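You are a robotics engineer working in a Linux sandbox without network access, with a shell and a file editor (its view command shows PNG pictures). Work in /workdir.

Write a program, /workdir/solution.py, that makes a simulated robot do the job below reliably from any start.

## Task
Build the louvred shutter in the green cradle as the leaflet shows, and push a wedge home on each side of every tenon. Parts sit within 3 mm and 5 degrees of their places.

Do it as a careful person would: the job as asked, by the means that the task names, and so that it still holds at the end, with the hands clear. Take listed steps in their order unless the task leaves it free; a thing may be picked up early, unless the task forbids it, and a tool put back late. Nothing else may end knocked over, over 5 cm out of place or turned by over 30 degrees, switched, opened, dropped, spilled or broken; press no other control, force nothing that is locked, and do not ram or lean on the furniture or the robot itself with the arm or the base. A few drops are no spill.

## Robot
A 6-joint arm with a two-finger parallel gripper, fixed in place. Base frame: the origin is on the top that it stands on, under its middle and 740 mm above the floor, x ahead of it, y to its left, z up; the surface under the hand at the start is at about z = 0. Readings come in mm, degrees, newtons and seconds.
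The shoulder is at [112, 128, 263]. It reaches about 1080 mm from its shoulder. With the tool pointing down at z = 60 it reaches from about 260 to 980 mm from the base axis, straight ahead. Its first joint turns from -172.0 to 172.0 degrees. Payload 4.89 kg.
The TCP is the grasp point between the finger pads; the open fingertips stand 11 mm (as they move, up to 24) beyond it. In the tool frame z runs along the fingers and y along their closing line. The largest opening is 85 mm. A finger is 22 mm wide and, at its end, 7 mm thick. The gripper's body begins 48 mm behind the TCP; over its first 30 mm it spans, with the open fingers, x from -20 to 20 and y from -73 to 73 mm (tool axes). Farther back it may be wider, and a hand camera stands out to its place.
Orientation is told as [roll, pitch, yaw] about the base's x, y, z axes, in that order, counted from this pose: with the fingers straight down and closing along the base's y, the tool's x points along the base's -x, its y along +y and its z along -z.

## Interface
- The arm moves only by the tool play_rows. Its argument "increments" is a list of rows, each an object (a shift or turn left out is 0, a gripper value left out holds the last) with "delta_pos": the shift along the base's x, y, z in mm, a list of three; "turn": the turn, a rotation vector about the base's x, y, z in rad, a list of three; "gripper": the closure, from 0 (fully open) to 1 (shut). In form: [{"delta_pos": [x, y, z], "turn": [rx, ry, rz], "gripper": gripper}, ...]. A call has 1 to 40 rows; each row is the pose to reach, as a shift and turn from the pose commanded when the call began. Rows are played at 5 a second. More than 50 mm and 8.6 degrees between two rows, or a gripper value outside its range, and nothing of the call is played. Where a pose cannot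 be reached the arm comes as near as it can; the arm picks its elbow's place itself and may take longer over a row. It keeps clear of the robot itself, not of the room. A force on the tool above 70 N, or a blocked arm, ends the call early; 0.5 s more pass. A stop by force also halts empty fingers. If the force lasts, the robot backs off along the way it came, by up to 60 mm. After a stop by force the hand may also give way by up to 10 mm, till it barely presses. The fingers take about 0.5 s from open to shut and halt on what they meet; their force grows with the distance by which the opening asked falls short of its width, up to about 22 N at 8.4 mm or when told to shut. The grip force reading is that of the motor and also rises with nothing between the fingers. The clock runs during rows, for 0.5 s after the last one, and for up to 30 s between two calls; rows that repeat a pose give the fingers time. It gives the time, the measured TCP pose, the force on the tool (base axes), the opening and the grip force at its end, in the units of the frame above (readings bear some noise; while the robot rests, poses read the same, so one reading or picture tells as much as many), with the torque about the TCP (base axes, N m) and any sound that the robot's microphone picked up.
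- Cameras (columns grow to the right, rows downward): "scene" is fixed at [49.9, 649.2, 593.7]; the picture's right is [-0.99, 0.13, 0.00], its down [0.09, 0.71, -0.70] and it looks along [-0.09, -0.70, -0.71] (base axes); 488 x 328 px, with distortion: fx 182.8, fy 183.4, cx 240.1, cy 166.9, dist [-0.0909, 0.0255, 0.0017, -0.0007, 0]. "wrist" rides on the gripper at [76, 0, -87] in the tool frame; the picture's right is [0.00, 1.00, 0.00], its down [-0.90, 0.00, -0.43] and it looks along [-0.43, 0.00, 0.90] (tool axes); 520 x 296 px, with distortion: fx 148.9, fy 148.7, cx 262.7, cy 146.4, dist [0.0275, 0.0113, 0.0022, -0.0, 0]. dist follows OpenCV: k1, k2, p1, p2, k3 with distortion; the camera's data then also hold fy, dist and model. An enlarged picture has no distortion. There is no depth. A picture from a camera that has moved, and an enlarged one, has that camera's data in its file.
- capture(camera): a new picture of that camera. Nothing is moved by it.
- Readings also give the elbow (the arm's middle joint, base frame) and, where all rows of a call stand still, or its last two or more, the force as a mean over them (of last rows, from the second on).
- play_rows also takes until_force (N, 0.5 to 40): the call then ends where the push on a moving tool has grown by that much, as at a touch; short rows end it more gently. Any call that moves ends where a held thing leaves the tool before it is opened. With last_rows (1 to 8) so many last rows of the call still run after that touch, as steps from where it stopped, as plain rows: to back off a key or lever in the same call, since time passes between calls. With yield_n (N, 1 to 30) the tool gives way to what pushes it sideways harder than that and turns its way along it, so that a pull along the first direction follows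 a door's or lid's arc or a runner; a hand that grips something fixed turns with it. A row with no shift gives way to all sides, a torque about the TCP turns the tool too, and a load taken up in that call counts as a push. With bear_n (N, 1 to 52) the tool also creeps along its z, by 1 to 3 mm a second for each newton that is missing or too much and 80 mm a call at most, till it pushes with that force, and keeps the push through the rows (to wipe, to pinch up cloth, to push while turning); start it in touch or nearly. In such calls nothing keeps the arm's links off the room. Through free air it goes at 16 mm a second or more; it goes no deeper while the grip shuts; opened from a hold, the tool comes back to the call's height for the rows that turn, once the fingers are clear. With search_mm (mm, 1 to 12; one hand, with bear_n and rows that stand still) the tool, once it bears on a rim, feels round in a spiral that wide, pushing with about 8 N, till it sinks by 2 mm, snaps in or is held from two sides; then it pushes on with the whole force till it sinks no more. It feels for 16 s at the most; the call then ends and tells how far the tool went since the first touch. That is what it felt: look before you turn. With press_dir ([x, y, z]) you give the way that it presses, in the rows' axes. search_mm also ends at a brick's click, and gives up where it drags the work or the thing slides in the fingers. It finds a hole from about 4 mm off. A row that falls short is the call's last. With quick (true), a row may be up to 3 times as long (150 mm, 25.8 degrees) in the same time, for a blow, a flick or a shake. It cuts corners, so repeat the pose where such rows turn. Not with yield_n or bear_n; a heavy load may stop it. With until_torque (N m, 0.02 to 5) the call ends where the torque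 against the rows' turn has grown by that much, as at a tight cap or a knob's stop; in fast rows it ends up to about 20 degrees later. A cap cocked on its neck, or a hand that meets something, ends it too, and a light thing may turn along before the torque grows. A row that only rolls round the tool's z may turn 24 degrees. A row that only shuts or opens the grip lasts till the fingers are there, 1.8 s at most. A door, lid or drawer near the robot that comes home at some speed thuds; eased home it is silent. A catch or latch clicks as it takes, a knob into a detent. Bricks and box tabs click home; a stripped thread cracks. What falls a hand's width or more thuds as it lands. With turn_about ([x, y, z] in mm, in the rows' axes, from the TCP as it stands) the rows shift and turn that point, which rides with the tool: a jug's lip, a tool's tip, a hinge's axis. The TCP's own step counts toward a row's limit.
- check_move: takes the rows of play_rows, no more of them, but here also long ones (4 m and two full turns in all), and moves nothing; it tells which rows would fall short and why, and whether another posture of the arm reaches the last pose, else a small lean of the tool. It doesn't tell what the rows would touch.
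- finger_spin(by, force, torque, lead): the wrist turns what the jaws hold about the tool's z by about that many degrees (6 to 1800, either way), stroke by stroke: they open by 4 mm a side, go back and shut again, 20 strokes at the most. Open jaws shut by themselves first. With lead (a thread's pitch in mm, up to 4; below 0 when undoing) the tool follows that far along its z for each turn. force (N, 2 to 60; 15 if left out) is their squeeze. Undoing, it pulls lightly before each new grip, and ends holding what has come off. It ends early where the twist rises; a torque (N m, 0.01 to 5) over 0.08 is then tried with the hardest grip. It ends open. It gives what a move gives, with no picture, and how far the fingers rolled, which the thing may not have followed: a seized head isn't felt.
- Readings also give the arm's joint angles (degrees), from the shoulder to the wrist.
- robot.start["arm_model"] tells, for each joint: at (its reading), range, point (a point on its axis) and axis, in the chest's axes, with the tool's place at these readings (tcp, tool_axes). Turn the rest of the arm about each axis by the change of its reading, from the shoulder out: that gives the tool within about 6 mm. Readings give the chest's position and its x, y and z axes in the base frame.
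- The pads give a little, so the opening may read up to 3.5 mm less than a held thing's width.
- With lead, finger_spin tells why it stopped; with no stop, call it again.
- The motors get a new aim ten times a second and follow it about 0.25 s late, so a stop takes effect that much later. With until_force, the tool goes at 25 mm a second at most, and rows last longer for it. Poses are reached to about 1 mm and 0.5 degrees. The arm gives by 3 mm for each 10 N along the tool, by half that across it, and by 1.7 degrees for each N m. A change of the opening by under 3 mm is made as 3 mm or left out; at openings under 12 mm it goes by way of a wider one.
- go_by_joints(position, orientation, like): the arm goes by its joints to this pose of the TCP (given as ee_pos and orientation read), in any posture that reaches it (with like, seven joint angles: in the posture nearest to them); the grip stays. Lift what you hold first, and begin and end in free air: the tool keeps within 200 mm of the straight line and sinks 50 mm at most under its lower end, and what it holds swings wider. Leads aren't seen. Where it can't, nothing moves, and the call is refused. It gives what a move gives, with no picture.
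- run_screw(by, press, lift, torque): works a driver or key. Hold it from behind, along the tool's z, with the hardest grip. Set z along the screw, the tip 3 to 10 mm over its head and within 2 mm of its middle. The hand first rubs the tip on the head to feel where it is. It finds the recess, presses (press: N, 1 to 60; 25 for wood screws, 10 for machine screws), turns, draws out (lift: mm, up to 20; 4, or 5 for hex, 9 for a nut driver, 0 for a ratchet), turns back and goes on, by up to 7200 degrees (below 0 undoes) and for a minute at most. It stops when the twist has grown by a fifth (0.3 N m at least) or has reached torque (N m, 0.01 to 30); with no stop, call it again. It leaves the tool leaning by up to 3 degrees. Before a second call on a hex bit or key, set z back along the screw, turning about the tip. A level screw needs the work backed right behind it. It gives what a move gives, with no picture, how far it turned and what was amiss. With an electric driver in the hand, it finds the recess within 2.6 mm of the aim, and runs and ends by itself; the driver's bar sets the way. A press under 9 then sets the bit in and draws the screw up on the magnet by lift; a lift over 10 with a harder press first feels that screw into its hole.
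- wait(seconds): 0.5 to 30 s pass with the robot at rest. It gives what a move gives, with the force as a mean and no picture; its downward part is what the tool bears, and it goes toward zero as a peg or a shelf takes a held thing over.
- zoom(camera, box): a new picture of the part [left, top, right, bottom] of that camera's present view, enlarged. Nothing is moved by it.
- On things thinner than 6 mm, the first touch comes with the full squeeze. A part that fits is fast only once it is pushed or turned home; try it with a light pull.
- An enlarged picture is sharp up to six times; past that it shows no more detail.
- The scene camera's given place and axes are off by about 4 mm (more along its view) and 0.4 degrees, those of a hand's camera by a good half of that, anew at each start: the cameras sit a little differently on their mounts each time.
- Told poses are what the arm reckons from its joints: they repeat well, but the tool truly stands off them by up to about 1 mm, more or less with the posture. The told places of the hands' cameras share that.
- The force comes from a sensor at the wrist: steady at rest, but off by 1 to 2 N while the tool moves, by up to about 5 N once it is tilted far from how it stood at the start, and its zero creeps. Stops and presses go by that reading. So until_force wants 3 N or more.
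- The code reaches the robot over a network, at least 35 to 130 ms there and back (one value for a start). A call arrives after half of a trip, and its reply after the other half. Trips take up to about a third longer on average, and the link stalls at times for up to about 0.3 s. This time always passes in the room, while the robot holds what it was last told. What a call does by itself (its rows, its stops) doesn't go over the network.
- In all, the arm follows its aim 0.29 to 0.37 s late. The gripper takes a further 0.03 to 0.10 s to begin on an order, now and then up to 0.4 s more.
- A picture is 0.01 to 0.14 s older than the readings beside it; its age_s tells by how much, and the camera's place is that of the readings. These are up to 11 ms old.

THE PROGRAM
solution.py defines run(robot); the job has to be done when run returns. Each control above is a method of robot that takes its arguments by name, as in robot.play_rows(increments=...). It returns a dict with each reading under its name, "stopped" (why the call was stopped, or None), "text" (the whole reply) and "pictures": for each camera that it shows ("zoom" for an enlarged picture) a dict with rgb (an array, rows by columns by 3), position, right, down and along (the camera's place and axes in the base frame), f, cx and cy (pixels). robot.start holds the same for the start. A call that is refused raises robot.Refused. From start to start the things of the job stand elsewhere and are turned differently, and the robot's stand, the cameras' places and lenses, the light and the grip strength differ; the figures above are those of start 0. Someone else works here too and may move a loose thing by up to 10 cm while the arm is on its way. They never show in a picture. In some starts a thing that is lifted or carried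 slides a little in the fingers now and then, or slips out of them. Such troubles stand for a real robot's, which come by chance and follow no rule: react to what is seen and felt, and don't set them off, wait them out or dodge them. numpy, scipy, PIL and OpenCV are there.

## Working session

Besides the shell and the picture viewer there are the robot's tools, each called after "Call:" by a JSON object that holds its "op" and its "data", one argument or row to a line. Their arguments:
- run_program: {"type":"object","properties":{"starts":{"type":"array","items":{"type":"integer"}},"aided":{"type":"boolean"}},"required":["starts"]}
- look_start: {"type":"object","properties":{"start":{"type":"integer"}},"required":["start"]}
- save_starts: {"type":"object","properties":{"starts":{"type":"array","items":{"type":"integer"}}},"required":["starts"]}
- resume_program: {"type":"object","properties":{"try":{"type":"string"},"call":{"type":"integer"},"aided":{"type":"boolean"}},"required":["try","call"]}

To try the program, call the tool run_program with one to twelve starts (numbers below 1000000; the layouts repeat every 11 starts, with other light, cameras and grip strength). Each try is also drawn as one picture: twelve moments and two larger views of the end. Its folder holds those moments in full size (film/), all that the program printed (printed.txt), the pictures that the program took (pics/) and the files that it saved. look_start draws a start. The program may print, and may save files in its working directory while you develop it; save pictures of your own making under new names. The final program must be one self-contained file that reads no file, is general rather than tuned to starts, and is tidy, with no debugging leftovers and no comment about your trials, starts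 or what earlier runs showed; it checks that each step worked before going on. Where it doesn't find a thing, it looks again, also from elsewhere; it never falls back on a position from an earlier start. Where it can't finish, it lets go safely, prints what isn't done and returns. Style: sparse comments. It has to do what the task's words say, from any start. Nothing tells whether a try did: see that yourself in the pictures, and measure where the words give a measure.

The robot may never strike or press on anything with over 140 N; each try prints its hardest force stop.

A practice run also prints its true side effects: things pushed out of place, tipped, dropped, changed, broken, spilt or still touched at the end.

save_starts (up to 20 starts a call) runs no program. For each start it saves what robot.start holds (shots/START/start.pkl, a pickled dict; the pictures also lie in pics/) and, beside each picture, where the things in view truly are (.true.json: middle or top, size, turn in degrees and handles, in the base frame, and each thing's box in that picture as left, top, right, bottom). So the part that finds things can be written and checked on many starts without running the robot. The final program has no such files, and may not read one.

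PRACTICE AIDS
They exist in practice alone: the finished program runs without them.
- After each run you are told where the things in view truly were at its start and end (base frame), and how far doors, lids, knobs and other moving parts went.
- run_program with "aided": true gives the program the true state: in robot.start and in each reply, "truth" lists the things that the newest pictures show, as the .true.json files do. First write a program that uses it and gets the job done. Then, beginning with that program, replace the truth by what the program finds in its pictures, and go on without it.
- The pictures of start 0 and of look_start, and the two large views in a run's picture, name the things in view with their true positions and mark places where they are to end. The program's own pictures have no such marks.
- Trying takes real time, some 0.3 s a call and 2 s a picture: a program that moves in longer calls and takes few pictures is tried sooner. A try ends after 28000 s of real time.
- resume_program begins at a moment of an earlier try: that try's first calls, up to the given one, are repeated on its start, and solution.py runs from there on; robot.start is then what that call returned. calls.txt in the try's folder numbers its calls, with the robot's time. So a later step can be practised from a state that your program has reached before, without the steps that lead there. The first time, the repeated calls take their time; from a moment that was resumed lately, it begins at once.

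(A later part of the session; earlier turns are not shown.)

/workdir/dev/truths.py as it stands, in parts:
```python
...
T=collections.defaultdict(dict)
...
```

```bash
cd /workdir/dev && cat c_kit.py c_parts.py d_fit.py
```

```text
# ---------------------------------------------------------------- the kit


class Shape:
    """A thing's bulk (boxes) and the edges by which it is recognised."""

    def __init__(self, *spans):
        self.solid = Boxes.spans(*spans)
        self.edges = np.zeros((0, 5, 3))

    def add(self, T, a, b, one, two, dark=(0, 0, 0)):
        """An edge from a to b between two faces (their normals); dark points into a hole."""
        edge = np.vstack([apply(T, [a, b]), np.array([one, two, dark], float) @ T[:3, :3].T])
        self.edges = np.concatenate([self.edges, edge[None]])

    def loft(self, *rings, T=np.eye(4)):
        """A body through rectangles (z, half x, half y), from the lowest up."""
        loops = [ring(hx, hy, z) for z, hx, hy in rings]
        faces = [[-Z] * 4]
        for low, high in zip(loops, loops[1:]):
            faces.append([unit(cross(low[k] - low[k - 1], high[k] - low[k])) for k in range(4)])
            if low[0, 2] != high[0, 2]:
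                for k in range(4):
                    self.add(T, low[k - 1], high[k - 1], faces[-1][k - 1], faces[-1][k])
        faces.append([Z] * 4)
        for loop, below, above in zip(loops, faces, faces[1:]):
            for k in range(4):
                self.add(T, loop[k - 1], loop[k], below[k], above[k])
        return self

    def holes(self, places, hx, hy, dark=True):
        for T in places:
            loop = ring(hx, hy, 0)
            for k in range(4):
                self.add(T, loop[k - 1], loop[k], Z, Z, -unit(loop[k - 1] + loop[k]) * dark)
        return self

    def plate(self, outline, z):
        """The upper edges of an upright body with this outline (anticlockwise)."""
        loop = [vec(x, y, z) for x, y in outline]
        for k in range(len(loop)):
            self.add(np.eye(4), loop[k - 1], loop[k], Z, unit(cross(loop[k] - loop[k - 1], Z)))
        return self


def ring(hx, hy, z):
    return np.array([(hx, hy, z), (-hx, hy, z), (-hx, -hy, z), (hx, -hy, z)], float)


def outline(x0, x1, y0, y1):
    return [(x1, y1), (x0, y1), (x0, y0), (x1, y0)]


def block(hx, hy, hz):
    return Shape((-hx, hx, -hy, hy, -hz, hz)).loft((-hz, hx, hy), (hz, hx, hy))


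def cradle_shape():
    sides = list(itertools.product((-1, 1), repeat=2))
    shape = Shape((-173, 173, -75, 75, 0, PLATE), *[(s * 106, s * 171.5, t * 18, t * 33.3, PLATE, 31.3) for s, t in sides],
                  *[(s * 161.5, s * 171.5, -33, 33, PLATE, 31.3) for s in (-1, 1)])
    shape.plate(outline(-173, 173, -75, 75), PLATE)
    for s, (c, z) in itertools.product((-1, 1), ((0, 29.6), (1.8, 32))):
        half = [(172.5 - c, 34 - c), (105.3 + c, 34 - c), (105.3 + c, 17.6 + c), (160.8 + c, 17.6 + c)]
        shape.plate([(s * x, s * y) for x, y in half + [(x, -y) for x, y in half[::-1]]], z)
    return shape


def board_shape(racks, holes, hx, hy):
    shape = Shape((-125, 125, -165, 165, 0, BOARD), *[(x0, x1, -y, y, BOARD, RACK) for x0, x1, y in racks])
    for x0, x1, y in racks:
        shape.plate(outline(x0, x1, -y, y), RACK)
    return shape.plate(outline(-125, 125, -165, 165), BOARD).holes([level(x, y, RACK) for x, y in holes], hx, hy)


def leaflet_shape():
    shape = Shape(*[(-211, 211, 25 * k - 2, 195, 0, 44.5 * (k + 1)) for k in range(6)])
    slope = pose((0, 0, 2), rot(X, 60.3))
    return shape.holes([slope @ pose((0, 151.5, 0))], 210.5, 151.5, dark=False)


PLATE, BOARD, RACK = 14.0, 8.0, 22.0
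MORTISES = (-138.0, 0.0, 138.0)
SLOTS = (-105.0, -81.0, -57.0, -33.0, 33.0, 57.0, 81.0, 105.0)
SLAT_PLACES = [(x, y) for x in (-70.0, -2.0) for y in (-120.0, -40.0, 40.0, 120.0)]
RAIL_PLACES = [(80.0, y) for y in (-110.0, 0.0, 110.0)]
WEDGE_PLACES = [(71.0, y) for y in range(-125, 126, 50)]

CRADLE, LEAFLET = cradle_shape(), leaflet_shape()
SLAT_BOARD = board_shape([(-97, 25, 144.5), (53, 89, 144)], WEDGE_PLACES, 6.2, 3.5)
STILE_BOARD = board_shape([(52, 108, 140)], RAIL_PLACES, 10.2, 6.2)
LOWER = block(160, 17, 15).holes([level(x, 0, 15) for x in MORTISES], 10.15, 6.25)
LOWER.holes([level(x, 0, 15, 45) for x in SLOTS], 16.15, 3.7)
UPPER = block(160, 17, 15).holes([level(x, 0, 15) for x in MORTISES], 17.65, 6.3)
SLAT = Shape((-16, 16, -3.3, 3.3, -55.5, 55.5))
SLAT.loft((-55.5, 14.8, 2.1), (-54.3, 16, 3.3), (54.3, 16, 3.3), (55.5, 14.8, 2.1))
RAIL = Shape((-18, 18, -17, 17, -54.5, 38.5), (-10, 10, -6, 6, -66.5, 66.5))
RAIL.loft((-66.5, 10, 6), (-54.5, 10, 6)).loft((-54.5, 18, 17), (38.5, 18, 17)).loft((38.5, 10, 6), (66.5, 10, 6))
WEDGE = Shape((-4, 4, -6, 6, 6, 17), (-3, 3, -6, 6, -6, 6), (-2.3, 2.3, -6, 6, -17, -6))
WEDGE.loft((-17, 2.15, 6), (17, 4.5, 6))


class Grasp:
    """A way to hold a part: the tool's pose in its frame, pinching at a point with the fingers leaning."""

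    def __init__(self, closing, width, point, bite, lean, cost):
        along = rot(closing, lean) @ -Z
        self.width, self.point, self.lean, self.cost = width, vec(*point), lean, cost + abs(lean) / 2
        self.tool = pose(self.point - (tip_reach(width) - bite) * along, np.array([cross(closing, along), closing, along]).T)


def grasps(closing, width, points, bite, leans, cost=0.0):
    return [Grasp(s * closing, width, point, bite, lean, cost + 4 * k)
            for k, point in enumerate(points) for lean in leans for s in (1, -1)]


LEANS = (0, 12, -12, 25, -25, 38, -38, 45, -45, 52, -52)
LOWER.grasps = UPPER.grasps = grasps(Y, 34, [(0, 0, 3), (14, 0, 3), (-14, 0, 3)], 11, LEANS[:5])
SLAT.grasps = grasps(X, 32, [(0, 0, 44)], 9, LEANS)
RAIL.grasps = grasps(Y, 34, [(0, 0, 24)], 10, LEANS) + grasps(X, 36, [(0, 0, 24)], 10, LEANS, 5)
WEDGE.grasps = grasps(Y, 12, [(0, 0, 12)], 4, LEANS) + grasps(X, 8.5, [(0, 0, 12)], 4, LEANS, 20)


# ---------------------------------------------------------------- fitting shapes to pictures


def freedom(frame, shifts, turns):
    """Twists about the frame's origin, one for each free axis, as large as they are in doubt."""
    twists = [np.r_[s * frame[:3, k], 0, 0, 0] for k, s in enumerate(shifts) if s]
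    for k, s in enumerate(turns):
        if s:
            w = np.radians(s) * frame[:3, k]
            twists.append(np.r_[cross(frame[:3, 3], w), w])
    return np.array(twists).reshape(-1, 6)


def resting(T, shift, turn, rise=0.0, tip=0.0):
    return freedom(pose(T[:3, 3]), (shift, shift, rise), (tip, tip, turn))


def twisted(T, twist):
    v, w = twist[:3], twist[3:]
    return pose(T[:3, 3] + v + cross(w, T[:3, 3]), exp_rot(w) @ T[:3, :3])


def edge_points(shape, T, picture, others):
    """Visible points along the shape's edges, with their edge's direction and number."""
    edges = shape.edges
    a, b = apply(T, edges[:, 0]), apply(T, edges[:, 1])
    sight = picture.eye - (a + b) / 2
    distance = np.linalg.norm(sight, axis=1)
    facing = np.einsum("nij,nj->ni", edges[:, 2:4] @ T[:3, :3].T, sight / distance[:, None])
    pixels = np.linalg.norm(picture.project(a)[0] - picture.project(b)[0], axis=1)
    counts = np.where((facing.max(1) > 0.04) & (pixels > 5), np.clip(pixels / 7, 1, 40), 0).astype(int)
    which = np.repeat(np.arange(len(edges)), counts)
    share = np.concatenate([(np.arange(n) + 0.8) / (n + 0.6) for n in counts])
    points = a[which] + (b - a)[which] * share[:, None]
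    seen = picture.holds(points, 4)
    seen[seen] = ~(shape.solid.grown(-0.4).at(T) + others + picture.hand).hide(picture.eye, points[seen])
    which = which[seen]
    along = (b - a)[which] / np.linalg.norm(b - a, axis=1)[which, None]
    return points[seen], along, edges[which, 4] @ T[:3, :3].T, which


class Sighting:
    """The contrast steps that a picture shows across a shape's predicted edges."""

    def __init__(self, shape, T, picture, others, twists, spread):
        points, along, dark, which = edge_points(shape, T, picture, others)
        self.count = len(points)
        if not self.count:
            return
        camera = picture.camera
        pixels, depth = picture.project(points)
        tangent = picture.project(points + 0.1 * along)[0] - pixels
        tangent /= np.maximum(np.linalg.norm(tangent, axis=1, keepdims=True), 1e-9)
        self.normal = normal = np.c_[-tangent[:, 1], tangent[:, 0]]
        local = np.c_[normal * picture.f, -((pixels - picture.centre) * normal).sum(1)] / depth[:, None]
        slope = local @ camera[:3, :3].T
        self.by_twist = np.c_[slope, np.cross(points, slope)] @ twists.T
        self.by_mount = -np.c_[local, np.cross(apply(inv(camera), points), local)]
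        self.scale = picture.f / depth
        self.weight = np.minimum(1.0, 5.0 / np.bincount(which)[which])
        self.points, self.pixels, self.which = points, pixels, which

        reach = int(np.clip(spread * np.linalg.norm(self.by_twist, axis=1).max() + 5, 6, 70))
        steps = np.arange(-reach, reach + 0.1, 0.5)
        if "smooth" not in picture.cache:
            picture.cache["smooth"] = cv2.GaussianBlur(picture.rgb.astype(np.float32), (0, 0), 0.6)
        profile = 0
        for side in (-1.5, 0, 1.5):
            at = ((pixels + side * tangent)[:, None] + normal[:, None] * steps[:, None]).astype(np.float32)
            profile = profile + cv2.remap(picture.cache["smooth"], at[..., 0], at[..., 1], cv2.INTER_CUBIC,
                                          borderMode=cv2.BORDER_REPLICATE) / 3
        change = 2 * ndimage.gaussian_filter1d(profile, 1.4, axis=1, order=1, mode="nearest")
        size = np.linalg.norm(change, axis=2)
        darker = -np.sign(change.sum(2))
        strength = size / (size + 4 + 0.04 * profile.mean(2))
        strength[darker * np.sign((slope * dark).sum(1))[:, None] < 0] = 0
        left, middle, right = size[:, :-2], size[:, 1:-1], size[:, 2:]
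        strength = np.where((middle > left) & (middle >= right), strength[:, 1:-1], 0) ** 2
        offset = steps[1:-1] + 0.25 * (left - right) / np.minimum(left - 2 * middle + right, -1e-6)
        best = np.argsort(-strength, axis=1)[:, :3 + reach // 8]
        self.offset, self.strength, self.darker = (np.take_along_axis(v, best, 1).astype(np.float32)
                                                   for v in (offset, strength, darker[:, 1:-1]))

    def match(self, predicted, width):
        miss = (self.offset - predicted[..., None].astype(np.float32)) / np.float32(width)
        return self.strength * np.exp(-0.5 * miss * miss)


class Fit:
    """A shape's pose from its edges in pictures: T, and support (the share of edges found)."""

    MOUNT_DOUBT = np.r_[2.5, 2.5, 2.5, np.radians([0.25] * 3)]

    def __init__(self, shape, T, pictures, twists, others=Boxes(), search=True, calibrate=False):
        self.T, self.support, self.count = T, 0.0, 0
        moved, mount = np.zeros(len(twists)), np.zeros(6)
        for stage in range(0 if search else 1, 4):
            seen = [Sighting(shape, self.T, p, others, twists, (2.5, 0.7, 0.0, 0.0)[stage]) for p in pictures]
            self.seen = seen = [s for s in seen if s.count]
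            self.count = sum(s.count for s in seen)
            if self.count < 6:
                self.support = 0.0
                return
            if stage == 0:
                moved = self.search(seen, len(twists))
            else:
                step, change = self.settle(seen, moved, mount if calibrate else None, stage)
                moved = moved + step
                if calibrate:
                    mount += change
                    change = change * self.MOUNT_DOUBT
                    pictures[0].arm.mount = pictures[0].arm.mount @ pose(change[:3], exp_rot(change[3:]))
            self.T = twisted(T, moved @ twists)
        self.moved = norm(moved)

    @staticmethod
    def search(seen, count):
        """The step within the doubt that brings most edges onto contrast."""
        random = np.random.default_rng(0)
        doubt = max(np.sqrt((s.by_twist ** 2).sum(1).mean()) for s in seen)
        trials, size = np.vstack([np.zeros(count), 1.2 * random.normal(size=(900, count))]), 0.3
        for _ in range(5):
            width = max(1.2, 0.8 * size * doubt)
            score = sum(s.match(trials @ s.by_twist.T, width).max(2) @ np.sqrt(s.weight) for s in seen)
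            trials = trials[np.argsort(-score * (1 - 0.012 * (trials ** 2).sum(1)))[:12]]
            best = trials[0]
            trials = np.vstack([trials, np.repeat(trials, 25, 0) + size * random.normal(size=(300, count))])
            size *= 0.55
        return best

    def settle(self, seen, moved, mount, stage):
        """Least squares on the nearest steps. Each picture may be a little bloated and shifted."""
        count = len(moved)
        first = count + (0 if mount is None else 6)
        known = np.zeros(first + 3 * len(seen))
        known[:first] = moved if mount is None else np.r_[moved, mount]
        x = np.zeros_like(known)
        for width in ((3.0, 2.2, 1.6), (1.8, 1.3, 1.0), (1.3, 1.0, 0.9, 0.9))[stage - 1]:
            lhs, rhs, found, total = np.eye(len(x)), -known, 0.0, 0.0
            for k, s in enumerate(seen):
                J = np.zeros((s.count, len(x)))
                J[:, :count] = s.by_twist
                if mount is not None:
                    J[:, count:first] = s.by_mount * self.MOUNT_DOUBT
                if len(seen) > 1:
                    J[:, first + 3 * k:first + 3 * k + 2] = 0.25 * s.normal * s.scale[:, None]
                match = s.match(J @ x, width + 0.3)
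                pick = np.arange(s.count), match.argmax(1)
                J[:, first + 3 * k + 2] = 0.4 * s.darker[pick]
                s.miss = s.offset[pick] - J @ x
                match = s.strength[pick] * np.exp(-0.5 * (s.miss / width) ** 2)
                s.trust = match / (match + 0.12)
                w = s.weight * s.trust * np.sqrt(s.strength[pick]) / 0.5 ** 2
                lhs, rhs = lhs + J.T @ (J * w[:, None]), rhs + J.T @ (w * s.offset[pick])
                found, total = found + np.sqrt(s.weight) @ s.trust, total + np.sqrt(s.weight).sum()
            x = np.linalg.solve(lhs, rhs)
        self.support = found / total
        self.doubt = np.sqrt(np.diag(np.linalg.inv(lhs))[:count])
        return x[:count], x[count:first]
```

```bash
cd /workdir/dev && cat d_find.py e_plan.py e7.py z_log.py
```

```text
# ---------------------------------------------------------------- finding things by colour

CELL = 5.0


def tints(picture):
    """Logarithms of the red, green and blue."""
    if "tints" not in picture.cache:
        picture.cache["tints"] = np.log(cv2.GaussianBlur(picture.rgb, (0, 0), 0.7) + np.float32(8)).transpose(2, 0, 1)
    return picture.cache["tints"]


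def sample(picture, field, points):
    """The field's values where the points show, and zero where they don't."""
    at = picture.project(points)[0].astype(np.float32)
    return cv2.remap(np.float32(field), at[..., 0], at[..., 1], cv2.INTER_LINEAR) * picture.holds(points)


def find_cradle(pictures):
    """The green plate's rough pose (its y away from the robot), or None."""
    x, y = np.meshgrid(np.arange(-700, 1100, CELL), np.arange(-1000, 1000, CELL))
    grid, evidence = np.dstack([x, y, np.full_like(x, 10)]), 0
    for picture in pictures:
        r, g, b = tints(picture)
        green = (g > r) & (2 * g - r - b > 0.27) & (r > b)
        evidence = evidence + sample(picture, 1.1 * green - 1.0 * (b - r > 0.04) - 0.1, grid)
    evidence = np.float32(np.clip(evidence, -1, 1.3))
    kx, ky = np.meshgrid(*[np.arange(-45, 46) * CELL] * 2)
    best, found = 0.35, None
    for yaw in range(0, 180, 3):
        u, v = np.abs(np.dstack([kx, ky]) @ rot(Z, yaw)[:2, :2]).transpose(2, 0, 1)
        inside = (u < 175) & (v < 75)
        around = (u < 195) & (v < 100) & ~inside
        score = (cv2.filter2D(evidence, -1, np.float32(inside))
                 - 0.5 * cv2.filter2D(np.maximum(evidence, -0.3), -1, np.float32(around))) / inside.sum()
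        if score.max() > best:
            k = np.unravel_index(score.argmax(), score.shape)
            away = (rot(Z, yaw) @ Y) @ grid[k] > 0
            best, found = score.max(), level(x[k], y[k], 0, yaw if away else yaw + 180)
    return found


# ---------------------------------------------------------------- moving clear of things

TABLE = Boxes.spans((-1500, 1500, -1500, 1500, -60, 0))
# Space that is left to the room, in the cradle's frame: the walls, the shelf and its brackets.
ROOM = Boxes.spans((-1200, 1200, 385, 700, 0, 1500), (-1200, 1200, 165, 700, 585, 1200),
                   (-1200, 1200, 355, 700, 450, 585), (-900, -650, -900, 700, 0, 1500), (650, 900, -900, 700, 0, 1500))
MARGIN = 22.0


class Thing:
    def __init__(self, name, shape, T):
        self.name, self.shape, self.T = name, shape, T

    @property
    def solid(self):
        return self.shape.solid.at(self.T)

    @property
    def place(self):
        return self.T[:3, 3]


class Pilot:
    """Knows what stands where and finds free ways for the arm."""

    def __init__(self, arm):
        self.arm = arm
        self.things, self.room, self.unseen = [], Boxes(), Boxes()
        self.held, self.grip = None, None

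    def bulk(self, *but):
        return Boxes.join(t.solid for t in self.things if t not in but and t is not self.held)

    def obstacles(self, *but):
        return self.bulk(*but) + self.room + self.unseen + TABLE

    def load(self):
        return self.held.shape.solid.at(self.grip) if self.held else Boxes()

    @staticmethod
    def slack(q, hand, obstacles):
        """How far the arm and the hand (boxes in the tool's frame) keep off the obstacles."""
        if q is None:
            return -np.inf
        T, links = arm_frames(q)
        hand = hand.at(T)
        if not self_clear(q, links, hand):
            return -np.inf
        return min(hand.gap(obstacles, MARGIN), links[1:].gap(obstacles, MARGIN + 8) - 8)

    def route(self, goal, width):
        """Joint angles along a free way to the goal, or None."""
        hand, obstacles = hand_boxes(width) + self.load(), self.obstacles()
        start, ends = self.arm.aim, [joints_for(self.arm.aim), joints_for(goal)]
        if ends[0] is None:
            ends[0] = self.arm.q
        gaps = [self.slack(q, hand, obstacles) for q in ends]
        if gaps[1] < 1:
            return None

        def free(a, b):
            steps = int(np.abs((b - a) * (1, 1, 1, 0.5, 0.5, 0.25)).max() / 1.5) + 1
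            for k in sorted(range(1, steps + 1), key=lambda k: -(k & -k)):
                q = a + (b - a) * k / steps
                p = arm_frames(q)[0][:3, 3]
                near = [norm(p - T[:3, 3]) for T in (start, goal)]
                need = min(MARGIN - 1, *(gap - 1 + 0.12 * max(0, d - 25) for gap, d in zip(gaps, near)))
                if self.slack(q, hand, obstacles) < (need if np.isfinite(need) or near[0] < 60 else 1):
                    return False
            return True

        def raised(T, height):
            inward = unit((SHOULDER - T[:3, 3]) * (1, 1, 0))
            for pull in (0, 0.3, 0.7, -0.4):
                q = joints_for(shifted(T, max(0, height - T[2, 3]) * (Z + pull * inward)))
                if self.slack(q, hand, obstacles) > -np.inf:
                    return q

        def ways():
            yield ends
            for height in range(90, 420, 40):
                yield [ends[0], raised(start, height), raised(goal, height), ends[1]]
            random, detours = np.random.default_rng(1), []
            lifts = [[raised(T, T[2, 3] + rise) for rise in (0, 50, 120)] for T in (start, goal)]
            for _ in range(400):
                a, b = (options[random.integers(3)] for options in lifts)
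                if a is not None and b is not None:
                    via = a + (b - a) * random.uniform(0.1, 0.9, 6) + random.normal(size=6) * (12, 12, 12, 12, 8, 15)
                    way = [ends[0], a, np.clip(via, JOINT_LOW + 2, JOINT_HIGH - 2), b, ends[1]]
                    if arm_frames(way[2])[0][2, 3] < 480:
                        detours.append(way)
            yield from sorted(detours, key=lambda way: np.linalg.norm(np.diff(way, axis=0), axis=1).sum())

        for way in ways():
            if all(q is not None for q in way) and all(free(a, b) for a, b in zip(way, way[1:])):
                return way
        return None

    def travel(self, goal, opening=None):
        """Goes to the goal through free air, starting and ending softly."""
        arm = self.arm
        way = self.route(goal, arm.width if opening is None else max(arm.width, opening))
        if way is None:
            raise Trouble("no free way")
        fine = [way[0]] + [a + (b - a) * k / 24 for a, b in zip(way, way[1:]) for k in range(1, 25)]
        poses = [arm_frames(q)[0] for q in fine]
        rows = np.cumsum([1e-6] + [max(np.array(apart(A, B)) / (46, 8)) + 1e-6 for A, B in zip(poses, poses[1:])])
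        count = int(np.ceil(rows[-1] + 1.5))
        pace = np.minimum(1.0, 0.2 + 0.45 * np.minimum(np.arange(count) + 0.5, np.arange(count)[::-1]))
        marks = np.cumsum(pace) / pace.sum() * rows[-1]
        path = [arm_frames([np.interp(m, rows, joint) for joint in np.transpose(fine)])[0] for m in marks[:-1]]
        if not arm.play(path + [goal], opening):
            raise Trouble("the way was cut short")

    def viewpoints(self, points, distance, direction=-Z, but=(), yaws=range(0, 360, 15)):
        """Tool poses from which the camera sees the points from about that direction, best first."""
        points = np.reshape(points, (-1, 3))
        middle = (points.min(0) + points.max(0)) / 2
        hand, obstacles, bulk = hand_boxes(self.arm.width) + self.load(), self.obstacles(), self.bulk(*but)
        options = []
        for yaw, pitch, roll in itertools.product(yaws, (0, 12, -14, 26, -28, 40), (0, 16, -16)):
            R = tool_turn(yaw, pitch, roll)
            axes = R @ LENS[:3, :3]
            local = unit(direction) @ axes
            flat = np.clip(local[:2] / max(local[2], 0.1), (-0.4, -0.55), (0.4, -0.22))
            ray = axes @ unit([*flat, 1])
            T = pose(middle - distance * ray - R @ LENS[:3, 3], R)
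            q = joints_for(T)
            if q is not None:
                turn = np.abs(q - self.arm.q).max()
                options.append((angle(ray, direction) + 0.12 * (abs(pitch) + abs(roll)) + 0.08 * turn, T, q))
        options.sort(key=lambda option: option[0])
        ranked = []
        for cost, T, q in options:
            if len(ranked) > 2 and cost > ranked[2][0]:
                break
            if self.slack(q, hand, obstacles) < MARGIN - 4:
                continue
            camera = T @ LENS
            local = apply(inv(camera), points)
            hidden = (bulk + hand.grown(3).at(T) + STAND + arm_frames(q)[1][:2]).hide(camera[:3, 3], points, 3.0)
            hidden |= (np.abs(local[:, :2]) > local[:, 2:] * (1.5, 0.85)).any(1)
            ranked = sorted(ranked + [(cost + 90 * hidden.mean(), T)], key=lambda option: option[0])
        return [T for _, T in ranked[:4]]

    def look(self, points, distance, direction=-Z, but=(), **limits):
        """Goes where the points can be seen and takes their picture."""
        for stretch in (1.0, 1.3, 0.8, 1.7):
            for T in self.viewpoints(points, distance * stretch, direction, but, **limits):
                if self.route(T, self.arm.width) is not None:
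                    self.travel(T)
                    return self.arm.picture(points)
        raise Trouble("no place to look from")


np.set_printoptions(precision=2,suppress=True,linewidth=200)
import pickle,os
OUT=open('notes.txt','w')
def say(*a): print(*a,file=OUT,flush=True)
def fm(T): return f"{T[:3,3]} {np.degrees(log_rot(T[:3,:3]))}"
def rectpts(T,x0,x1,y0,y1,z=0): return apply(T,[(x,y,z) for x in (x0,(x0+x1)/2,x1) for y in (y0,(y0+y1)/2,y1)])
class Job(Pilot):
    def st(s,tag):
        a=s.arm; say('   ',tag,'t',a.time,'p',a.T[:3,3],'aim-p',a.aim[:3,3]-a.T[:3,3],'F',a.force,'Tq',a.torque,'w',a.width,a.squeeze,a.stopped)
    def choose(s,part,seat,gap=16):
        best=None; ob=s.obstacles(part)
        for g in sorted(part.shape.grasps,key=lambda g:g.cost):
            for flip in (0,180):
                S=seat@level(0,0,0,flip)
                if best and g.cost>best[0]: break
                gs=[s.slack(joints_for(shifted(T@g.tool,Z*h)),hand_boxes(g.width+w),ob) for T,w in((part.T,gap),(S,8)) for h in (0,40)]
                if min(gs)<1.0: continue
                eye=(S@g.tool@LENS)[:3,3]; low=apply(S,part.shape.solid.corners().reshape(-1,3)); low=low[low[:,2]<low[:,2].min()+1]+Z*12
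                c=g.cost+20*s.bulk(part).hide(eye+Z*12,low).mean()+abs(joints_for(S@g.tool)[5]-joints_for(part.T@g.tool)[5])/40
                if best is None or c<best[0]: best=(c,g,S)
        say('grasp',part.name,best and (round(best[0],1),best[1].lean,best[1].width)); return best[1:]
    def line(s,T,step,**k): return s.arm.play(between(s.arm.aim,T,step,4),**k)
    def pick(s,part,g,gap=16,rise=50):
        a=s.arm; T=part.T@g.tool
        s.travel(shifted(T,-T[:3,2]*(rise+g.width*0)),g.width+gap)
        pic=a.picture(part.solid.corners()); f=Fit(part.shape,part.T,[pic],resting(part.T,2,3,0.5,0.7),s.bulk(part))
        say('pre',part.name,'moved',fm(inv(part.T)@f.T),round(f.support,2),f.count); part.T=f.T; T=part.T@g.tool
        a.play([shifted(T,-T[:3,2]*35)]+between(shifted(T,-T[:3,2]*35),T,8)); s.st('down')
        a.play([T]*4,0); s.st('shut')
        s.held,s.grip=part,inv(a.T)@part.T; s.g=g
        s.line(shifted(a.aim,Z*20),5); s.st('lift')
        s.line(shifted(a.aim,Z*30),15)
    def refit(s,fix,seat,extra=()):
        a=s.arm; part=s.held; part.T=a.T@s.grip
        pts=np.vstack([part.solid.corners().reshape(-1,3),*extra]); loc=apply(inv(a.T),pts); pts=pts[loc[:,0]>-25]
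        if part.shape in (LOWER,UPPER): pts=np.vstack([pts,apply(part.T,[(0,20,15),(0,-20,15)])])
        pic=a.picture(pts); T0=pic.tool@s.grip
        F=pose(apply(T0,s.g.point),pic.tool[:3,:3])
        f=Fit(part.shape,T0,[pic],freedom(F,(1.5,.7,1),(.5,1.5,1)),s.bulk())
        say('  held',fm(inv(F)@f.T@inv(T0)@F),round(f.support,2),f.count,f.doubt)
        s.grip=inv(pic.tool)@f.T; part.T=f.T
        h=Fit(fix.shape,fix.T,[pic],resting(fix.T,1,0.2),s.bulk(fix)+part.solid)
        say('  fix',fm(inv(fix.T)@h.T),round(h.support,2),h.count,h.doubt)
        return h.T@inv(fix.T)@seat
    def servo(s,P,tip):
        a=s.arm; goal=P@inv(s.grip); side=unit(cross(Z,goal[:3,3]-SHOULDER))
        for k in range(3):
            a.play([shifted(goal,side*2.0*(-1)**k+Z*3)]*2+[goal])
            err=apply(P,tip)-apply(a.T@s.grip,tip); say('  servo',err,round(apart(a.T,goal)[1],2))
            if norm(err[:2])<0.45: break
    def insert(s,fix,seat,entry,high,push,extra=()):
        a=s.arm; part=s.held; tip=vec(0,0,part.shape.solid.corners()[...,2].min())
        off=Z*high
        if part.shape is SLAT: off=Z*45+seat[:3,1]*20*np.sign(seat[:3,1]@fix.T[:3,0])
        s.travel(shifted(seat,off)@inv(s.grip)); s.st('hover')
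        seat=s.refit(fix,seat,extra)
        if part.shape is not RAIL:
            s.line(shifted(seat,Z*(entry+6))@inv(s.grip),12); seat=s.refit(fix,seat,extra)
        else:
            s.servo(shifted(seat,Z*(high-4)),tip); s.line(shifted(a.aim,-Z*(high-entry-10)),5,until_force=4); s.st('past')
        s.servo(shifted(seat,Z*(entry+3)),tip)
        for k in range(int(entry/3)+6):
            ok=s.line(shifted(a.aim,-Z*3),1.5); P=inv(seat)@a.T@s.grip
            say('   step',apply(P,tip)-tip,'F',a.force,'Tq',a.torque,a.width,a.stopped,a.sound)
            if abs(a.force[2])>push: break
        s.refit(fix,seat,extra)
        part.T=seat
    def release(s,up=60):
        a=s.arm; a.aim=a.aim
        a.play([a.T]*1); a.play([a.aim]*3,s.g.width+10); s.st('open'); s.held=None
        s.line(shifted(a.aim,Z*up),15)
def tp(x): return level(*x['centre'],x['yaw'])
def run(robot):
    a=Arm(robot); p=Job(a)
    C=find_cradle([Picture(robot.start['pictures']['scene']),Picture(robot.start['pictures']['wrist'],a)])
    cr=Thing('cradle',CRADLE,C); p.room=ROOM.at(C); p.things=[cr,Thing('leaflet',LEAFLET,C@level(0,180,0))]
    t=robot.start['truth']
    for x in t:
        sh={'lower stile':LOWER,'upper stile':UPPER,'tenoned rail':RAIL,'oak slat':SLAT,'small walnut wedge':WEDGE}.get(x['name'])
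        if sh: p.things.append(Thing(x['name'],sh,tp(x)))
    h=heading(C[:3,0]); plate=rectpts(C,-180,180,-80,80,12)
    pics=[p.look(plate,280,but=p.things,yaws=[h+y]) for y in (90,0,270)]
    f=Fit(CRADLE,C,pics,resting(C,5,1.5),calibrate=True); cr.T=C=f.T; say('cradle',fm(C),f.support,fm(a.mount))
    of=lambda sh:[x for x in p.things if x.shape is sh]
    low=of(LOWER)[0]; g,S=p.choose(low,C@level(0,0,PLATE+15)); p.pick(low,g); p.insert(cr,S,19,50,12,[rectpts(C,-175,175,-40,40,30)]); p.release(90)
    pic=p.look(low.solid.corners(),200,but=[low]); f=Fit(LOWER,low.T,[pic],resting(low.T,1,.3,1)); say('low',fm(inv(C)@f.T),f.support); low.T=f.T if (f.T[:3,0]@C[:3,0])>0 else f.T@level(0,0,0,180)
    for x,sl in zip(SLOTS,of(SLAT)):
        g,S=p.choose(sl,low.T@level(x,0,15-9+55.5,45)); p.pick(sl,g); p.insert(low,S,9,125,8,[rectpts(low.T,x-30,x+30,-20,20,15)]); p.release()
    for x,r in zip(MORTISES,of(RAIL)):
        g,S=p.choose(r,low.T@level(x,0,15+54.5)); p.pick(r,g); p.insert(low,S,12,125,12,[rectpts(low.T,x-30,x+30,-20,20,15)]); p.release(80)
    box=rectpts(low.T,-165,165,-20,20,115)
    p.look(box,230,but=p.things); p.look(np.vstack([box,box-Z*120]),260,-Z+C[:3,1]*1.2,but=p.things)
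    for x in (-70,70): p.look(rectpts(low.T,x-80,x+80,-20,20,115),150,but=p.things)
    up=of(UPPER)[0]; g,S=p.choose(up,low.T@level(0,0,123)); p.pick(up,g)
    pickle.dump(([(x.name,x.T) for x in p.things],a.mount,a.bias,a.aim,p.grip,S),open('state.pkl','wb'))
    p.travel(shifted(S,Z*60)@inv(p.grip)); p.refit(low,S)


# ---- dev only
import pickle as _pickle, time as _time
class _Logged:
    def __init__(s,robot):
        s._r=robot; s.start=robot.start; s.Refused=robot.Refused; s._log=[('start',{},robot.start)]; s._n=0
    def __getattr__(s,name):
        def call(**kw):
            try: r=getattr(s._r,name)(**kw)
            except s.Refused as e:
                s._log.append((name,kw,str(e))); raise
            c=dict(r); c['pictures']={k:{a:b for a,b in v.items() if a!='rgb'} for k,v in r.get('pictures',{}).items()}
            s._log.append((name,kw,c)); return r
        return call
_read=Arm.read
def _rd(s,r):
    _read(s,r); s.time=r.get('time_s'); t=r.get('text',''); i=t.lower().find('sound'); s.sound=t[i:i+60] if i>=0 else ''
Arm.read=_rd
_run=run
def run(robot):
    global LOG
    LOG=r=_Logged(robot)
    try: _run(r)
    finally: _pickle.dump(r._log,open('log.pkl','wb'))
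```

```bash
cd /workdir/dev && cat lib.py replay.py rp.py fake.py dbg.py truths.py; ls /workdir /workdir/runs; ls /workdir/shots/3 /workdir/shots/3/pics
```

```text
# offline helper: from lib import *
import sys,os; sys.path.insert(0,'/workdir/dev')
from dbg import *
for _f in ('a_geom','b_arm','c_kit','c_parts','d_fit','d_find','e_plan','f_job'):
    if os.path.exists(f'/workdir/dev/{_f}.py'): exec(compile(open(f'/workdir/dev/{_f}.py').read(),f'/workdir/dev/{_f}.py','exec'))
class FakeArm:
    def __init__(s): s.mount=np.eye(4); s.width=85.
def loadpic(path,arm):
    d=json.load(open(path+'.json')); d['rgb']=np.array(Image.open(path+'.png').convert('RGB'))
    return Picture(d,arm)
def runpics(run,arm=None):
    """{file number: Picture}; .reading = last reply with a pose"""
    arm=arm or FakeArm(); L=pickle.load(open(f'/workdir/runs/{run}/log.pkl','rb')); out={}
    files=[f[:-4] for f in sorted(glob.glob(f'/workdir/runs/{run}/pics/*.png'),key=lambda f:int(os.path.basename(f).split('_')[0])) if not os.path.basename(f).startswith('000')]
    last=None
    for k,(name,kw,r) in enumerate(L):
        if isinstance(r,str): continue
        if 'gripper_width' in r: arm.width=max(0,r['gripper_width']); last=r
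        if name in('capture','zoom') and files:
            f=files.pop(0); n=int(os.path.basename(f).split('_')[0])
            out[n]=loadpic(f,None if kw.get('camera')=='scene' else arm); out[n].reading=last
    return out
def reading_pose(r):
    ro,pi,ya=r['orientation']; return pose(r['ee_pos'],rot(Z,ya)@rot(Y,pi)@rot(X,ro)@DOWN)
if os.path.exists('/workdir/pics/m.png'): os.remove('/workdir/pics/m.png')
def show(pic,items=(),s=2,fit=None,text=None):
    im=cv2.resize(pic.rgb,None,fx=s,fy=s,interpolation=cv2.INTER_CUBIC)
    for it in items:
        shape,T=it[:2]; col=it[2] if len(it)>2 else (0,255,0)
        P=edge_points(shape,T,pic,it[3] if len(it)>3 else Boxes())[0]
        for uv in (pic.project(P)[0]+.5)*s-.5: cv2.circle(im,tuple(np.round(uv*8).astype(int)),7,col,-1,cv2.LINE_AA,3)
    if text: cv2.putText(im,text,(4,14),0,.5,(255,255,0),1,cv2.LINE_AA)
    return im
def fmt(T): return f"{np.round(T[:3,3],2)} rv{np.degrees(log_rot(T[:3,:3])).round(2)}"
def rect(pic,F,xr,yr,k=4,grid=10):
    """rectified view in the xy plane of frame F"""
    gx,gy=np.meshgrid(np.arange(xr[0],xr[1],1/k),np.arange(yr[1],yr[0],-1/k))
    uv=pic.project(apply(F,np.dstack([gx,gy,0*gx])))[0].astype(np.float32)
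    im=cv2.remap(pic.rgb,uv[...,0],uv[...,1],cv2.INTER_CUBIC)
    if grid:
        for x in range(int(np.ceil(xr[0]/grid))*grid,xr[1],grid):
            for y in range(int(np.ceil((yr[0]+1)/grid))*grid,yr[1],grid):
                cv2.circle(im,(int((x-xr[0])*k),int((yr[1]-y)*k)),2 if x%(5*grid)==0 and y%(5*grid)==0 else 0,(255,0,255) if x and y else (0,255,255),-1)
    return im
# offline replay of a logged run: R=replay(run); raises End when the log is used up
import sys,os,pickle,glob,traceback,numpy as np
from PIL import Image
class End(BaseException): pass
class Replay:
    class Refused(Exception): pass
    def __init__(s,run,upto=None):
        s.L=pickle.load(open(f'/workdir/runs/{run}/log.pkl','rb')); s.start=s.L[0][2]; s.k=0; s.upto=upto; s.off=0
        s.files=sorted([f for f in glob.glob(f'/workdir/runs/{run}/pics/*.png') if not os.path.basename(f).startswith('000')],key=lambda f:int(os.path.basename(f).split('_')[0]))
    def __getattr__(s,name):
        def call(**kw):
            s.k+=1
            if s.k>=len(s.L) or (s.upto and s.k>s.upto): raise End(f'end at {s.k} asking {name}')
            n,k,r=s.L[s.k]
            if n!=name: raise End(f'diverged at {s.k}: {name} for {n}')
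            if isinstance(r,str): raise s.Refused(r)
            for c in r.get('pictures',{}):
                s.file=s.files.pop(0); r['pictures'][c]['rgb']=np.array(Image.open(s.file).convert('RGB'))
            return r
        return call
def replay(run,upto=None,src='/workdir/solution.py',hook=None):
    os.makedirs('/tmp/rp',exist_ok=True); os.chdir('/tmp/rp')
    g={}; exec(compile(open(src).read(),src,'exec'),g); r=Replay(run,upto); g['REPLAY']=r
    if hook: hook(g)
    frames={}
    try: g['_run'](r)
    except BaseException as e:
        print('stopped:',type(e).__name__,e); tb=e.__traceback__
        while tb: frames[tb.tb_frame.f_code.co_name]=tb.tb_frame.f_locals; tb=tb.tb_next
        if not isinstance(e,End): traceback.print_exc(limit=-3)
    os.chdir('/workdir/dev')
    return g,frames
# replay and record all Fits: FITS = list of (shape name, Fit, pics, others, T0)
from replay import *
from lib import show,tile,rect,cv2
FITS=[]
def hook(g):
    F=g['Fit']; init=F.__init__
    def new(s,shape,T,pictures,twists,others=None,*a,**k):
        others=others if others is not None else g['Boxes']()
        init(s,shape,T,pictures,twists,others,*a,**k)
        s.name=[n for n,v in g.items() if v is shape][:1]; s.shape=shape; s.pics=pictures; s.others=others; s.T0=T; s.call=g['REPLAY'].k; s.twists=twists; FITS.append(s)
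    F.__init__=new
def go(run,upto=None):
    g,F=replay(run,upto,hook=hook); return g,F
def draw(f,s=2,more=()):
    return show(f.pics[0],[(x.shape,x.T,c,x.others) for x,c in zip((f,*more),((0,255,0),(255,0,255),(0,255,255)))],s,text=f"{f.call} {f.name} {f.support:.2f}")
# kinematic dry run of solution.py: no pictures rendered
import sys,copy,time; sys.path.insert(0,'/workdir/dev')
from dbg import start
import numpy as np
from scipy.spatial.transform import Rotation
class Fake:
    class Refused(Exception): pass
    def __init__(s,n,g):
        s.g=g; s.start=start(n); s.r=dict(s.start); s.T=g['pose'](s.r['ee_pos'],g['tool_turn'](0)); s.rows=0; s.trace=[]
    def play_rows(s,increments,**k):
        g=s.g; T0=s.T
        for r in increments:
            T=g['pose'](T0[:3,3]+r['delta_pos'],g['exp_rot'](r['turn'])@T0[:3,:3]); d=g['apart'](s.T,T); assert d[0]<=50 and d[1]<=8.6,d; s.T=T; s.rows+=1; s.trace.append(T)
        q=g['joints_for'](s.T); s.r=dict(s.r,ee_pos=s.T[:3,3],orientation=Rotation.from_matrix(s.T[:3,:3]@g['DOWN']).as_euler('xyz',degrees=True),gripper_width=85*(1-r['gripper']))
        s.r['joint angles']=np.insert(q,2,0); print('move',len(increments),s.T[:3,3].round(),s.r['orientation'].round(),'maxz',round(max(t[2,3] for t in s.trace[-len(increments):]))); return s.r
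    def wait(s,seconds): return s.r
    def zoom(s,camera,box): return {'pictures':{'zoom':s.start['pictures']['wrist']}}
if __name__=='__main__':
    g={}; exec(open('/workdir/solution.py').read(),g)
    for n in sys.argv[1:]:
        t=time.time(); f=Fake(int(n),g); g['_run'](f); print(n,'rows',f.rows,time.time()-t)
import pickle,glob,sys,os,json
import numpy as np, cv2
from PIL import Image
def proj(pic,P):
    M=np.array([pic['right'],pic['down'],pic['along']]); d=(np.asarray(P,float)-pic['position'])@M.T
    x,y=d[...,0]/d[...,2],d[...,1]/d[...,2]
    if 'dist' in pic:
        k1,k2,p1,p2,k3=pic['dist']; r2=x*x+y*y; k=1+k1*r2+k2*r2*r2
        x,y=x*k+2*p1*x*y+p2*(r2+2*x*x),y*k+p1*(r2+2*y*y)+2*p2*x*y
    return np.stack([pic['cx']+pic['f']*x,pic['cy']+pic.get('fy',pic['f'])*y],-1)
def back(pic,uv,z):
    uv=np.array(uv,float).reshape(-1,1,2)
    K=np.array([[pic['f'],0,pic['cx']],[0,pic.get('fy',pic['f']),pic['cy']],[0,0,1]])
    n=cv2.undistortPoints(uv,K,np.array(pic.get('dist',np.zeros(5)),float)).reshape(-1,2)
    d=n[:,:1]*pic['right']+n[:,1:]*pic['down']+pic['along']
    return pic['position']+d*((z-pic['position'][2])/d[:,2:])
def big(pic,s=2): return cv2.resize(np.ascontiguousarray(pic['rgb']),None,fx=s,fy=s,interpolation=cv2.INTER_CUBIC)
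def drawboxes(im,pic,B,s=2,col=(0,255,0)):
    for c in B.corners():
        if ((c-pic['position'])@pic['along']).min()<10: continue
        uv=(proj(pic,c)+.5)*s-.5
        if np.abs(uv).max()>1e4: continue
        for i in range(8):
            for b in (1,2,4):
                if not i&b: cv2.line(im,tuple(np.round(uv[i]*8).astype(int)),tuple(np.round(uv[i|b]*8).astype(int)),col,1,cv2.LINE_AA,3)
def tile(ims,cols,out):
    H=max(i.shape[0] for i in ims);W=max(i.shape[1] for i in ims); rows=(len(ims)+cols-1)//cols
    o=np.zeros((H*rows,W*cols,3),np.uint8)
    for k,i in enumerate(ims):
        if i.ndim==2: i=np.dstack([i]*3)
        o[k//cols*H:k//cols*H+i.shape[0],k%cols*W:k%cols*W+i.shape[1]]=i
    Image.fromarray(o).save(out)
def start(s): return pickle.load(open(f'/workdir/shots/{s}/start.pkl','rb'))
import json,glob,os,collections
T=collections.defaultdict(dict)
for d in glob.glob('/workdir/shots/*'):
    s=int(os.path.basename(d))
    for c in('scene','wrist'):
        for x in json.load(open(f'{d}/pics/000_{c}.true.json'))['things']:
            x.pop('box',None)
            T[s%11][(x['name'],tuple(x['centre']))]=x
if __name__=='__main__':
    for s in range(11):
        print('==',s)
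        for k,x in sorted(T[s].items()):
            if 'slat' in x['name'] and 'board' not in x['name']: continue
            if 'stile' in x['name'] and 'board' not in x['name']: continue
            if 'rail' in x['name']: continue
            print('  ',x['name'][-18:],[int(v) for v in x['centre']],x['size'] if 'wedge' not in x['name'] else '',x['yaw'],x['tilt'] or '')
/workdir:
__pycache__
dev
mont.py
pics
runs
shots
solution.py
start0
tools_list.py

/workdir/runs:
002_start1
003_start7
004_start3
009_start7
010_start7
011_start10
012_start0
012_start1
012_start10
012_start2
012_start3
012_start4
012_start5
012_start6
012_start7
012_start8
012_start9
013_start0
013_start7
014_start3
014_start7
015_start10
016_start10
/workdir/shots/3:
pics
start.pkl

/workdir/shots/3/pics:
000_scene.json
000_scene.png
000_scene.true.json
000_wrist.json
000_wrist.png
000_wrist.true.json
```

Call:
{"op": "look_start", "data": {
  "start": 3
}}

```text
time_s: 0.0
ee_pos: [385.0, 407.6, 260.2]
orientation: [0.0, 0.0, 0.0]
contact_force: [0.0, 0.0, 0.0]
ft_torque: [0.0, 0.0, 0.0]
gripper_width: 85.3
grip_force: 0.1
joint angles: [36.5, 7.6, 0.0, 110.1, 117.7, 90.0, 36.5]
elbow: [101.1, 39.0, 683.8]
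chest position: [0.2, -0.2, 263.0]
chest axes: [[1.0, 0.0, 0.0], [0.0, 1.0, 0.0], [0.0, 0.0, 1.0]]
pictures: runs/017_start3/pics/000_scene.png, runs/017_start3/pics/000_wrist.png
```

View /workdir/runs/017_start3/pics/000_scene.png

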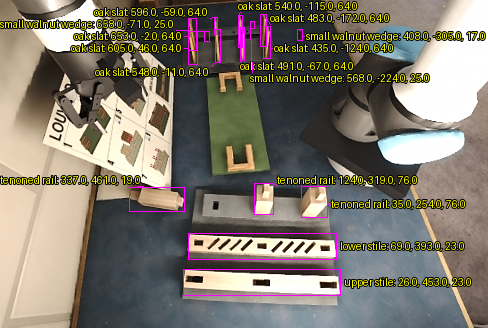

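```bash
cd /workdir/dev && python3 - <<'E'
from truths import T
for s in range(11):
    print('==',s)
    for k,x in sorted(T[s].items()):
        n=x['name']
        if 'slat' in n and 'board' not in n: continue
        if 'lower' in n: continue
        print('  ',n[-14:],[int(v) for v in x['centre']],round(x['yaw']),x['tilt'] or '',end=';')
    print()
E
ls /workdir/runs/014_start3/pics /workdir/runs/014_start7/pics | grep png | tr '\n' ' '
```

```text
== 0
   hutter leaflet [509, 382, 133] -45 ;   l walnut wedge [345, -240, 17] -24 ;   l walnut wedge [538, -217, 25] -63 ;   l walnut wedge [567, -170, 25] -176 ;   l walnut wedge [629, 79, 25] 155 ;   tenoned rail [44, 250, 76] -45 ;   tenoned rail [121, 328, 76] -45 ;   tenoned rail [121, 329, 76] -45 ;   tenoned rail [238, 490, 67] -174 ;   upper stile [23, 533, 22] 52 11;
== 1
   l walnut wedge [188, 134, 17] 91 ;   l walnut wedge [241, -182, 3] -126 86;   l walnut wedge [334, -240, 25] -145 ;   l walnut wedge [407, -319, 17] -78 ;   tenoned rail [702, 384, 76] -140 ;   tenoned rail [773, 300, 76] -140 ;   tenoned rail [984, 208, 18] -90 90;   upper stile [900, 407, 23] -50 ;
== 2
   l walnut wedge [261, -208, 17] 86 ;   l walnut wedge [511, -250, 25] -99 ;   l walnut wedge [572, -175, 25] -63 ;   l walnut wedge [631, 98, 8] -142 101;   tenoned rail [56, 285, 76] -43 ;   tenoned rail [130, 366, 76] -43 ;   tenoned rail [205, 446, 76] -43 ;   upper stile [25, 571, 22] 24 5;
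== 3
   hutter leaflet [544, 346, 133] -45 ;   l walnut wedge [408, -305, 17] -132 ;   l walnut wedge [568, -224, 25] -37 ;   l walnut wedge [613, 109, 17] 36 ;   l walnut wedge [658, -71, 25] 134 ;   l walnut wedge [731, -66, 25] 173 ;   le parts board [76, 383, 11] -54 ;   tenoned rail [35, 254, 76] -54 ;   tenoned rail [124, 319, 76] -54 ;   tenoned rail [337, 461, 19] 121 89;   tenoned rail [337, 462, 19] 121 89;   upper stile [26, 453, 23] 36 ;
== 4
   l walnut wedge [235, -121, 25] -175 ;   l walnut wedge [235, 140, 17] -44 ;   l walnut wedge [467, -258, 17] 124 ;   tenoned rail [712, 414, 76] -140 ;   tenoned rail [783, 330, 76] -140 ;   tenoned rail [987, 164, 17] 55 90;   upper stile [910, 437, 23] -50 ;
== 5
   l walnut wedge [289, -248, 17] -113 ;   l walnut wedge [327, -193, 17] 58 ;   l walnut wedge [634, -72, 25] 82 ;   l walnut wedge [660, -166, 25] 139 ;   l walnut wedge [671, -136, 25] -156 ;   tenoned rail [61, 207, 76] -42 ;   tenoned rail [134, 289, 76] -42 ;   tenoned rail [208, 371, 76] -42 ;   upper stile [-14, 439, 23] -155 6;
== 6
   l walnut wedge [247, 118, 17] 12 ;   l walnut wedge [263, -87, 11] -42 86;   l walnut wedge [293, -152, 25] -44 ;   l walnut wedge [436, -268, 25] -50 ;   tenoned rail [684, 390, 76] -131 ;   tenoned rail [766, 318, 76] -131 ;   tenoned rail [848, 245, 76] -131 ;   upper stile [876, 442, 23] -41 ;
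== 7
   l walnut wedge [164, -72, 17] -92 ;   l walnut wedge [248, 104, 17] -38 ;   l walnut wedge [357, -237, 25] -122 ;   tenoned rail [692, 419, 76] -143 ;   tenoned rail [759, 331, 76] -143 ;   tenoned rail [959, 205, 17] -122 90;   upper stile [891, 431, 23] -53 ;
== 8
   at parts board [534, -124, 11] -45 ;   l walnut wedge [225, -274, 17] -7 ;   l walnut wedge [455, -291, 17] 23 ;   l walnut wedge [567, 93, 3] 156 86;   l walnut wedge [654, -173, 25] 46 ;   l walnut wedge [669, -130, 25] 149 ;   tenoned rail [24, 203, 76] -46 ;   tenoned rail [103, 279, 76] -46 ;   tenoned rail [103, 280, 76] -46 ;   tenoned rail [253, 462, 17] 95 90;   upper stile [31, 480, 23] 46 ;
== 9
   l walnut wedge [436, -291, 17] -137 ;   l walnut wedge [585, -286, 25] 89 ;   l walnut wedge [586, -286, 25] 89 ;   l walnut wedge [734, -139, 25] 38 ;   l walnut wedge [734, -138, 25] 38 ;   tenoned rail [133, 200, 76] -41 ;   tenoned rail [205, 283, 76] -41 ;   tenoned rail [295, 421, 75] -45 ;   tenoned rail [295, 422, 75] -45 ;   upper stile [80, 392, 23] 49 ;
== 10
   l walnut wedge [282, -211, 17] 164 ;   l walnut wedge [291, -93, 25] -66 ;   l walnut wedge [301, 119, 17] 25 ;   l walnut wedge [359, -264, 25] 81 ;   l walnut wedge [360, -166, 25] 120 ;   l walnut wedge [579, -160, 3] 135 86;   tenoned rail [679, 382, 76] -132 ;   tenoned rail [761, 308, 76] -132 ;   tenoned rail [843, 235, 76] -132 ;   upper stile [872, 432, 23] -42 ;
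000_scene.png 000_wrist.png 003_zoom.png 005_zoom.png 009_zoom.png 011_zoom.png 015_zoom.png 017_zoom.png 020_zoom.png 022_zoom.png 025_zoom.png 027_zoom.png 029_zoom.png 032_zoom.png 034_zoom.png 036_zoom.png 039_zoom.png 041_zoom.png 043_zoom.png 046_zoom.png 048_zoom.png 051_zoom.png 053_zoom.png 055_zoom.png 058_zoom.png 060_zoom.png 063_zoom.png 065_zoom.png 000_scene.png 000_wrist.png 003_zoom.png 005_zoom.png 009_zoom.png 011_zoom.png 015_zoom.png 017_zoom.png 020_zoom.png 022_zoom.png 024_zoom.png 027_zoom.png 029_zoom.png 031_zoom.png 034_zoom.png 036_zoom.png 038_zoom.png 041_zoom.png 043_zoom.png 045_zoom.png 048_zoom.png 050_zoom.png 052_zoom.png 055_zoom.png 057_zoom.png 060_zoom.png 062_zoom.png 065_zoom.png 
```

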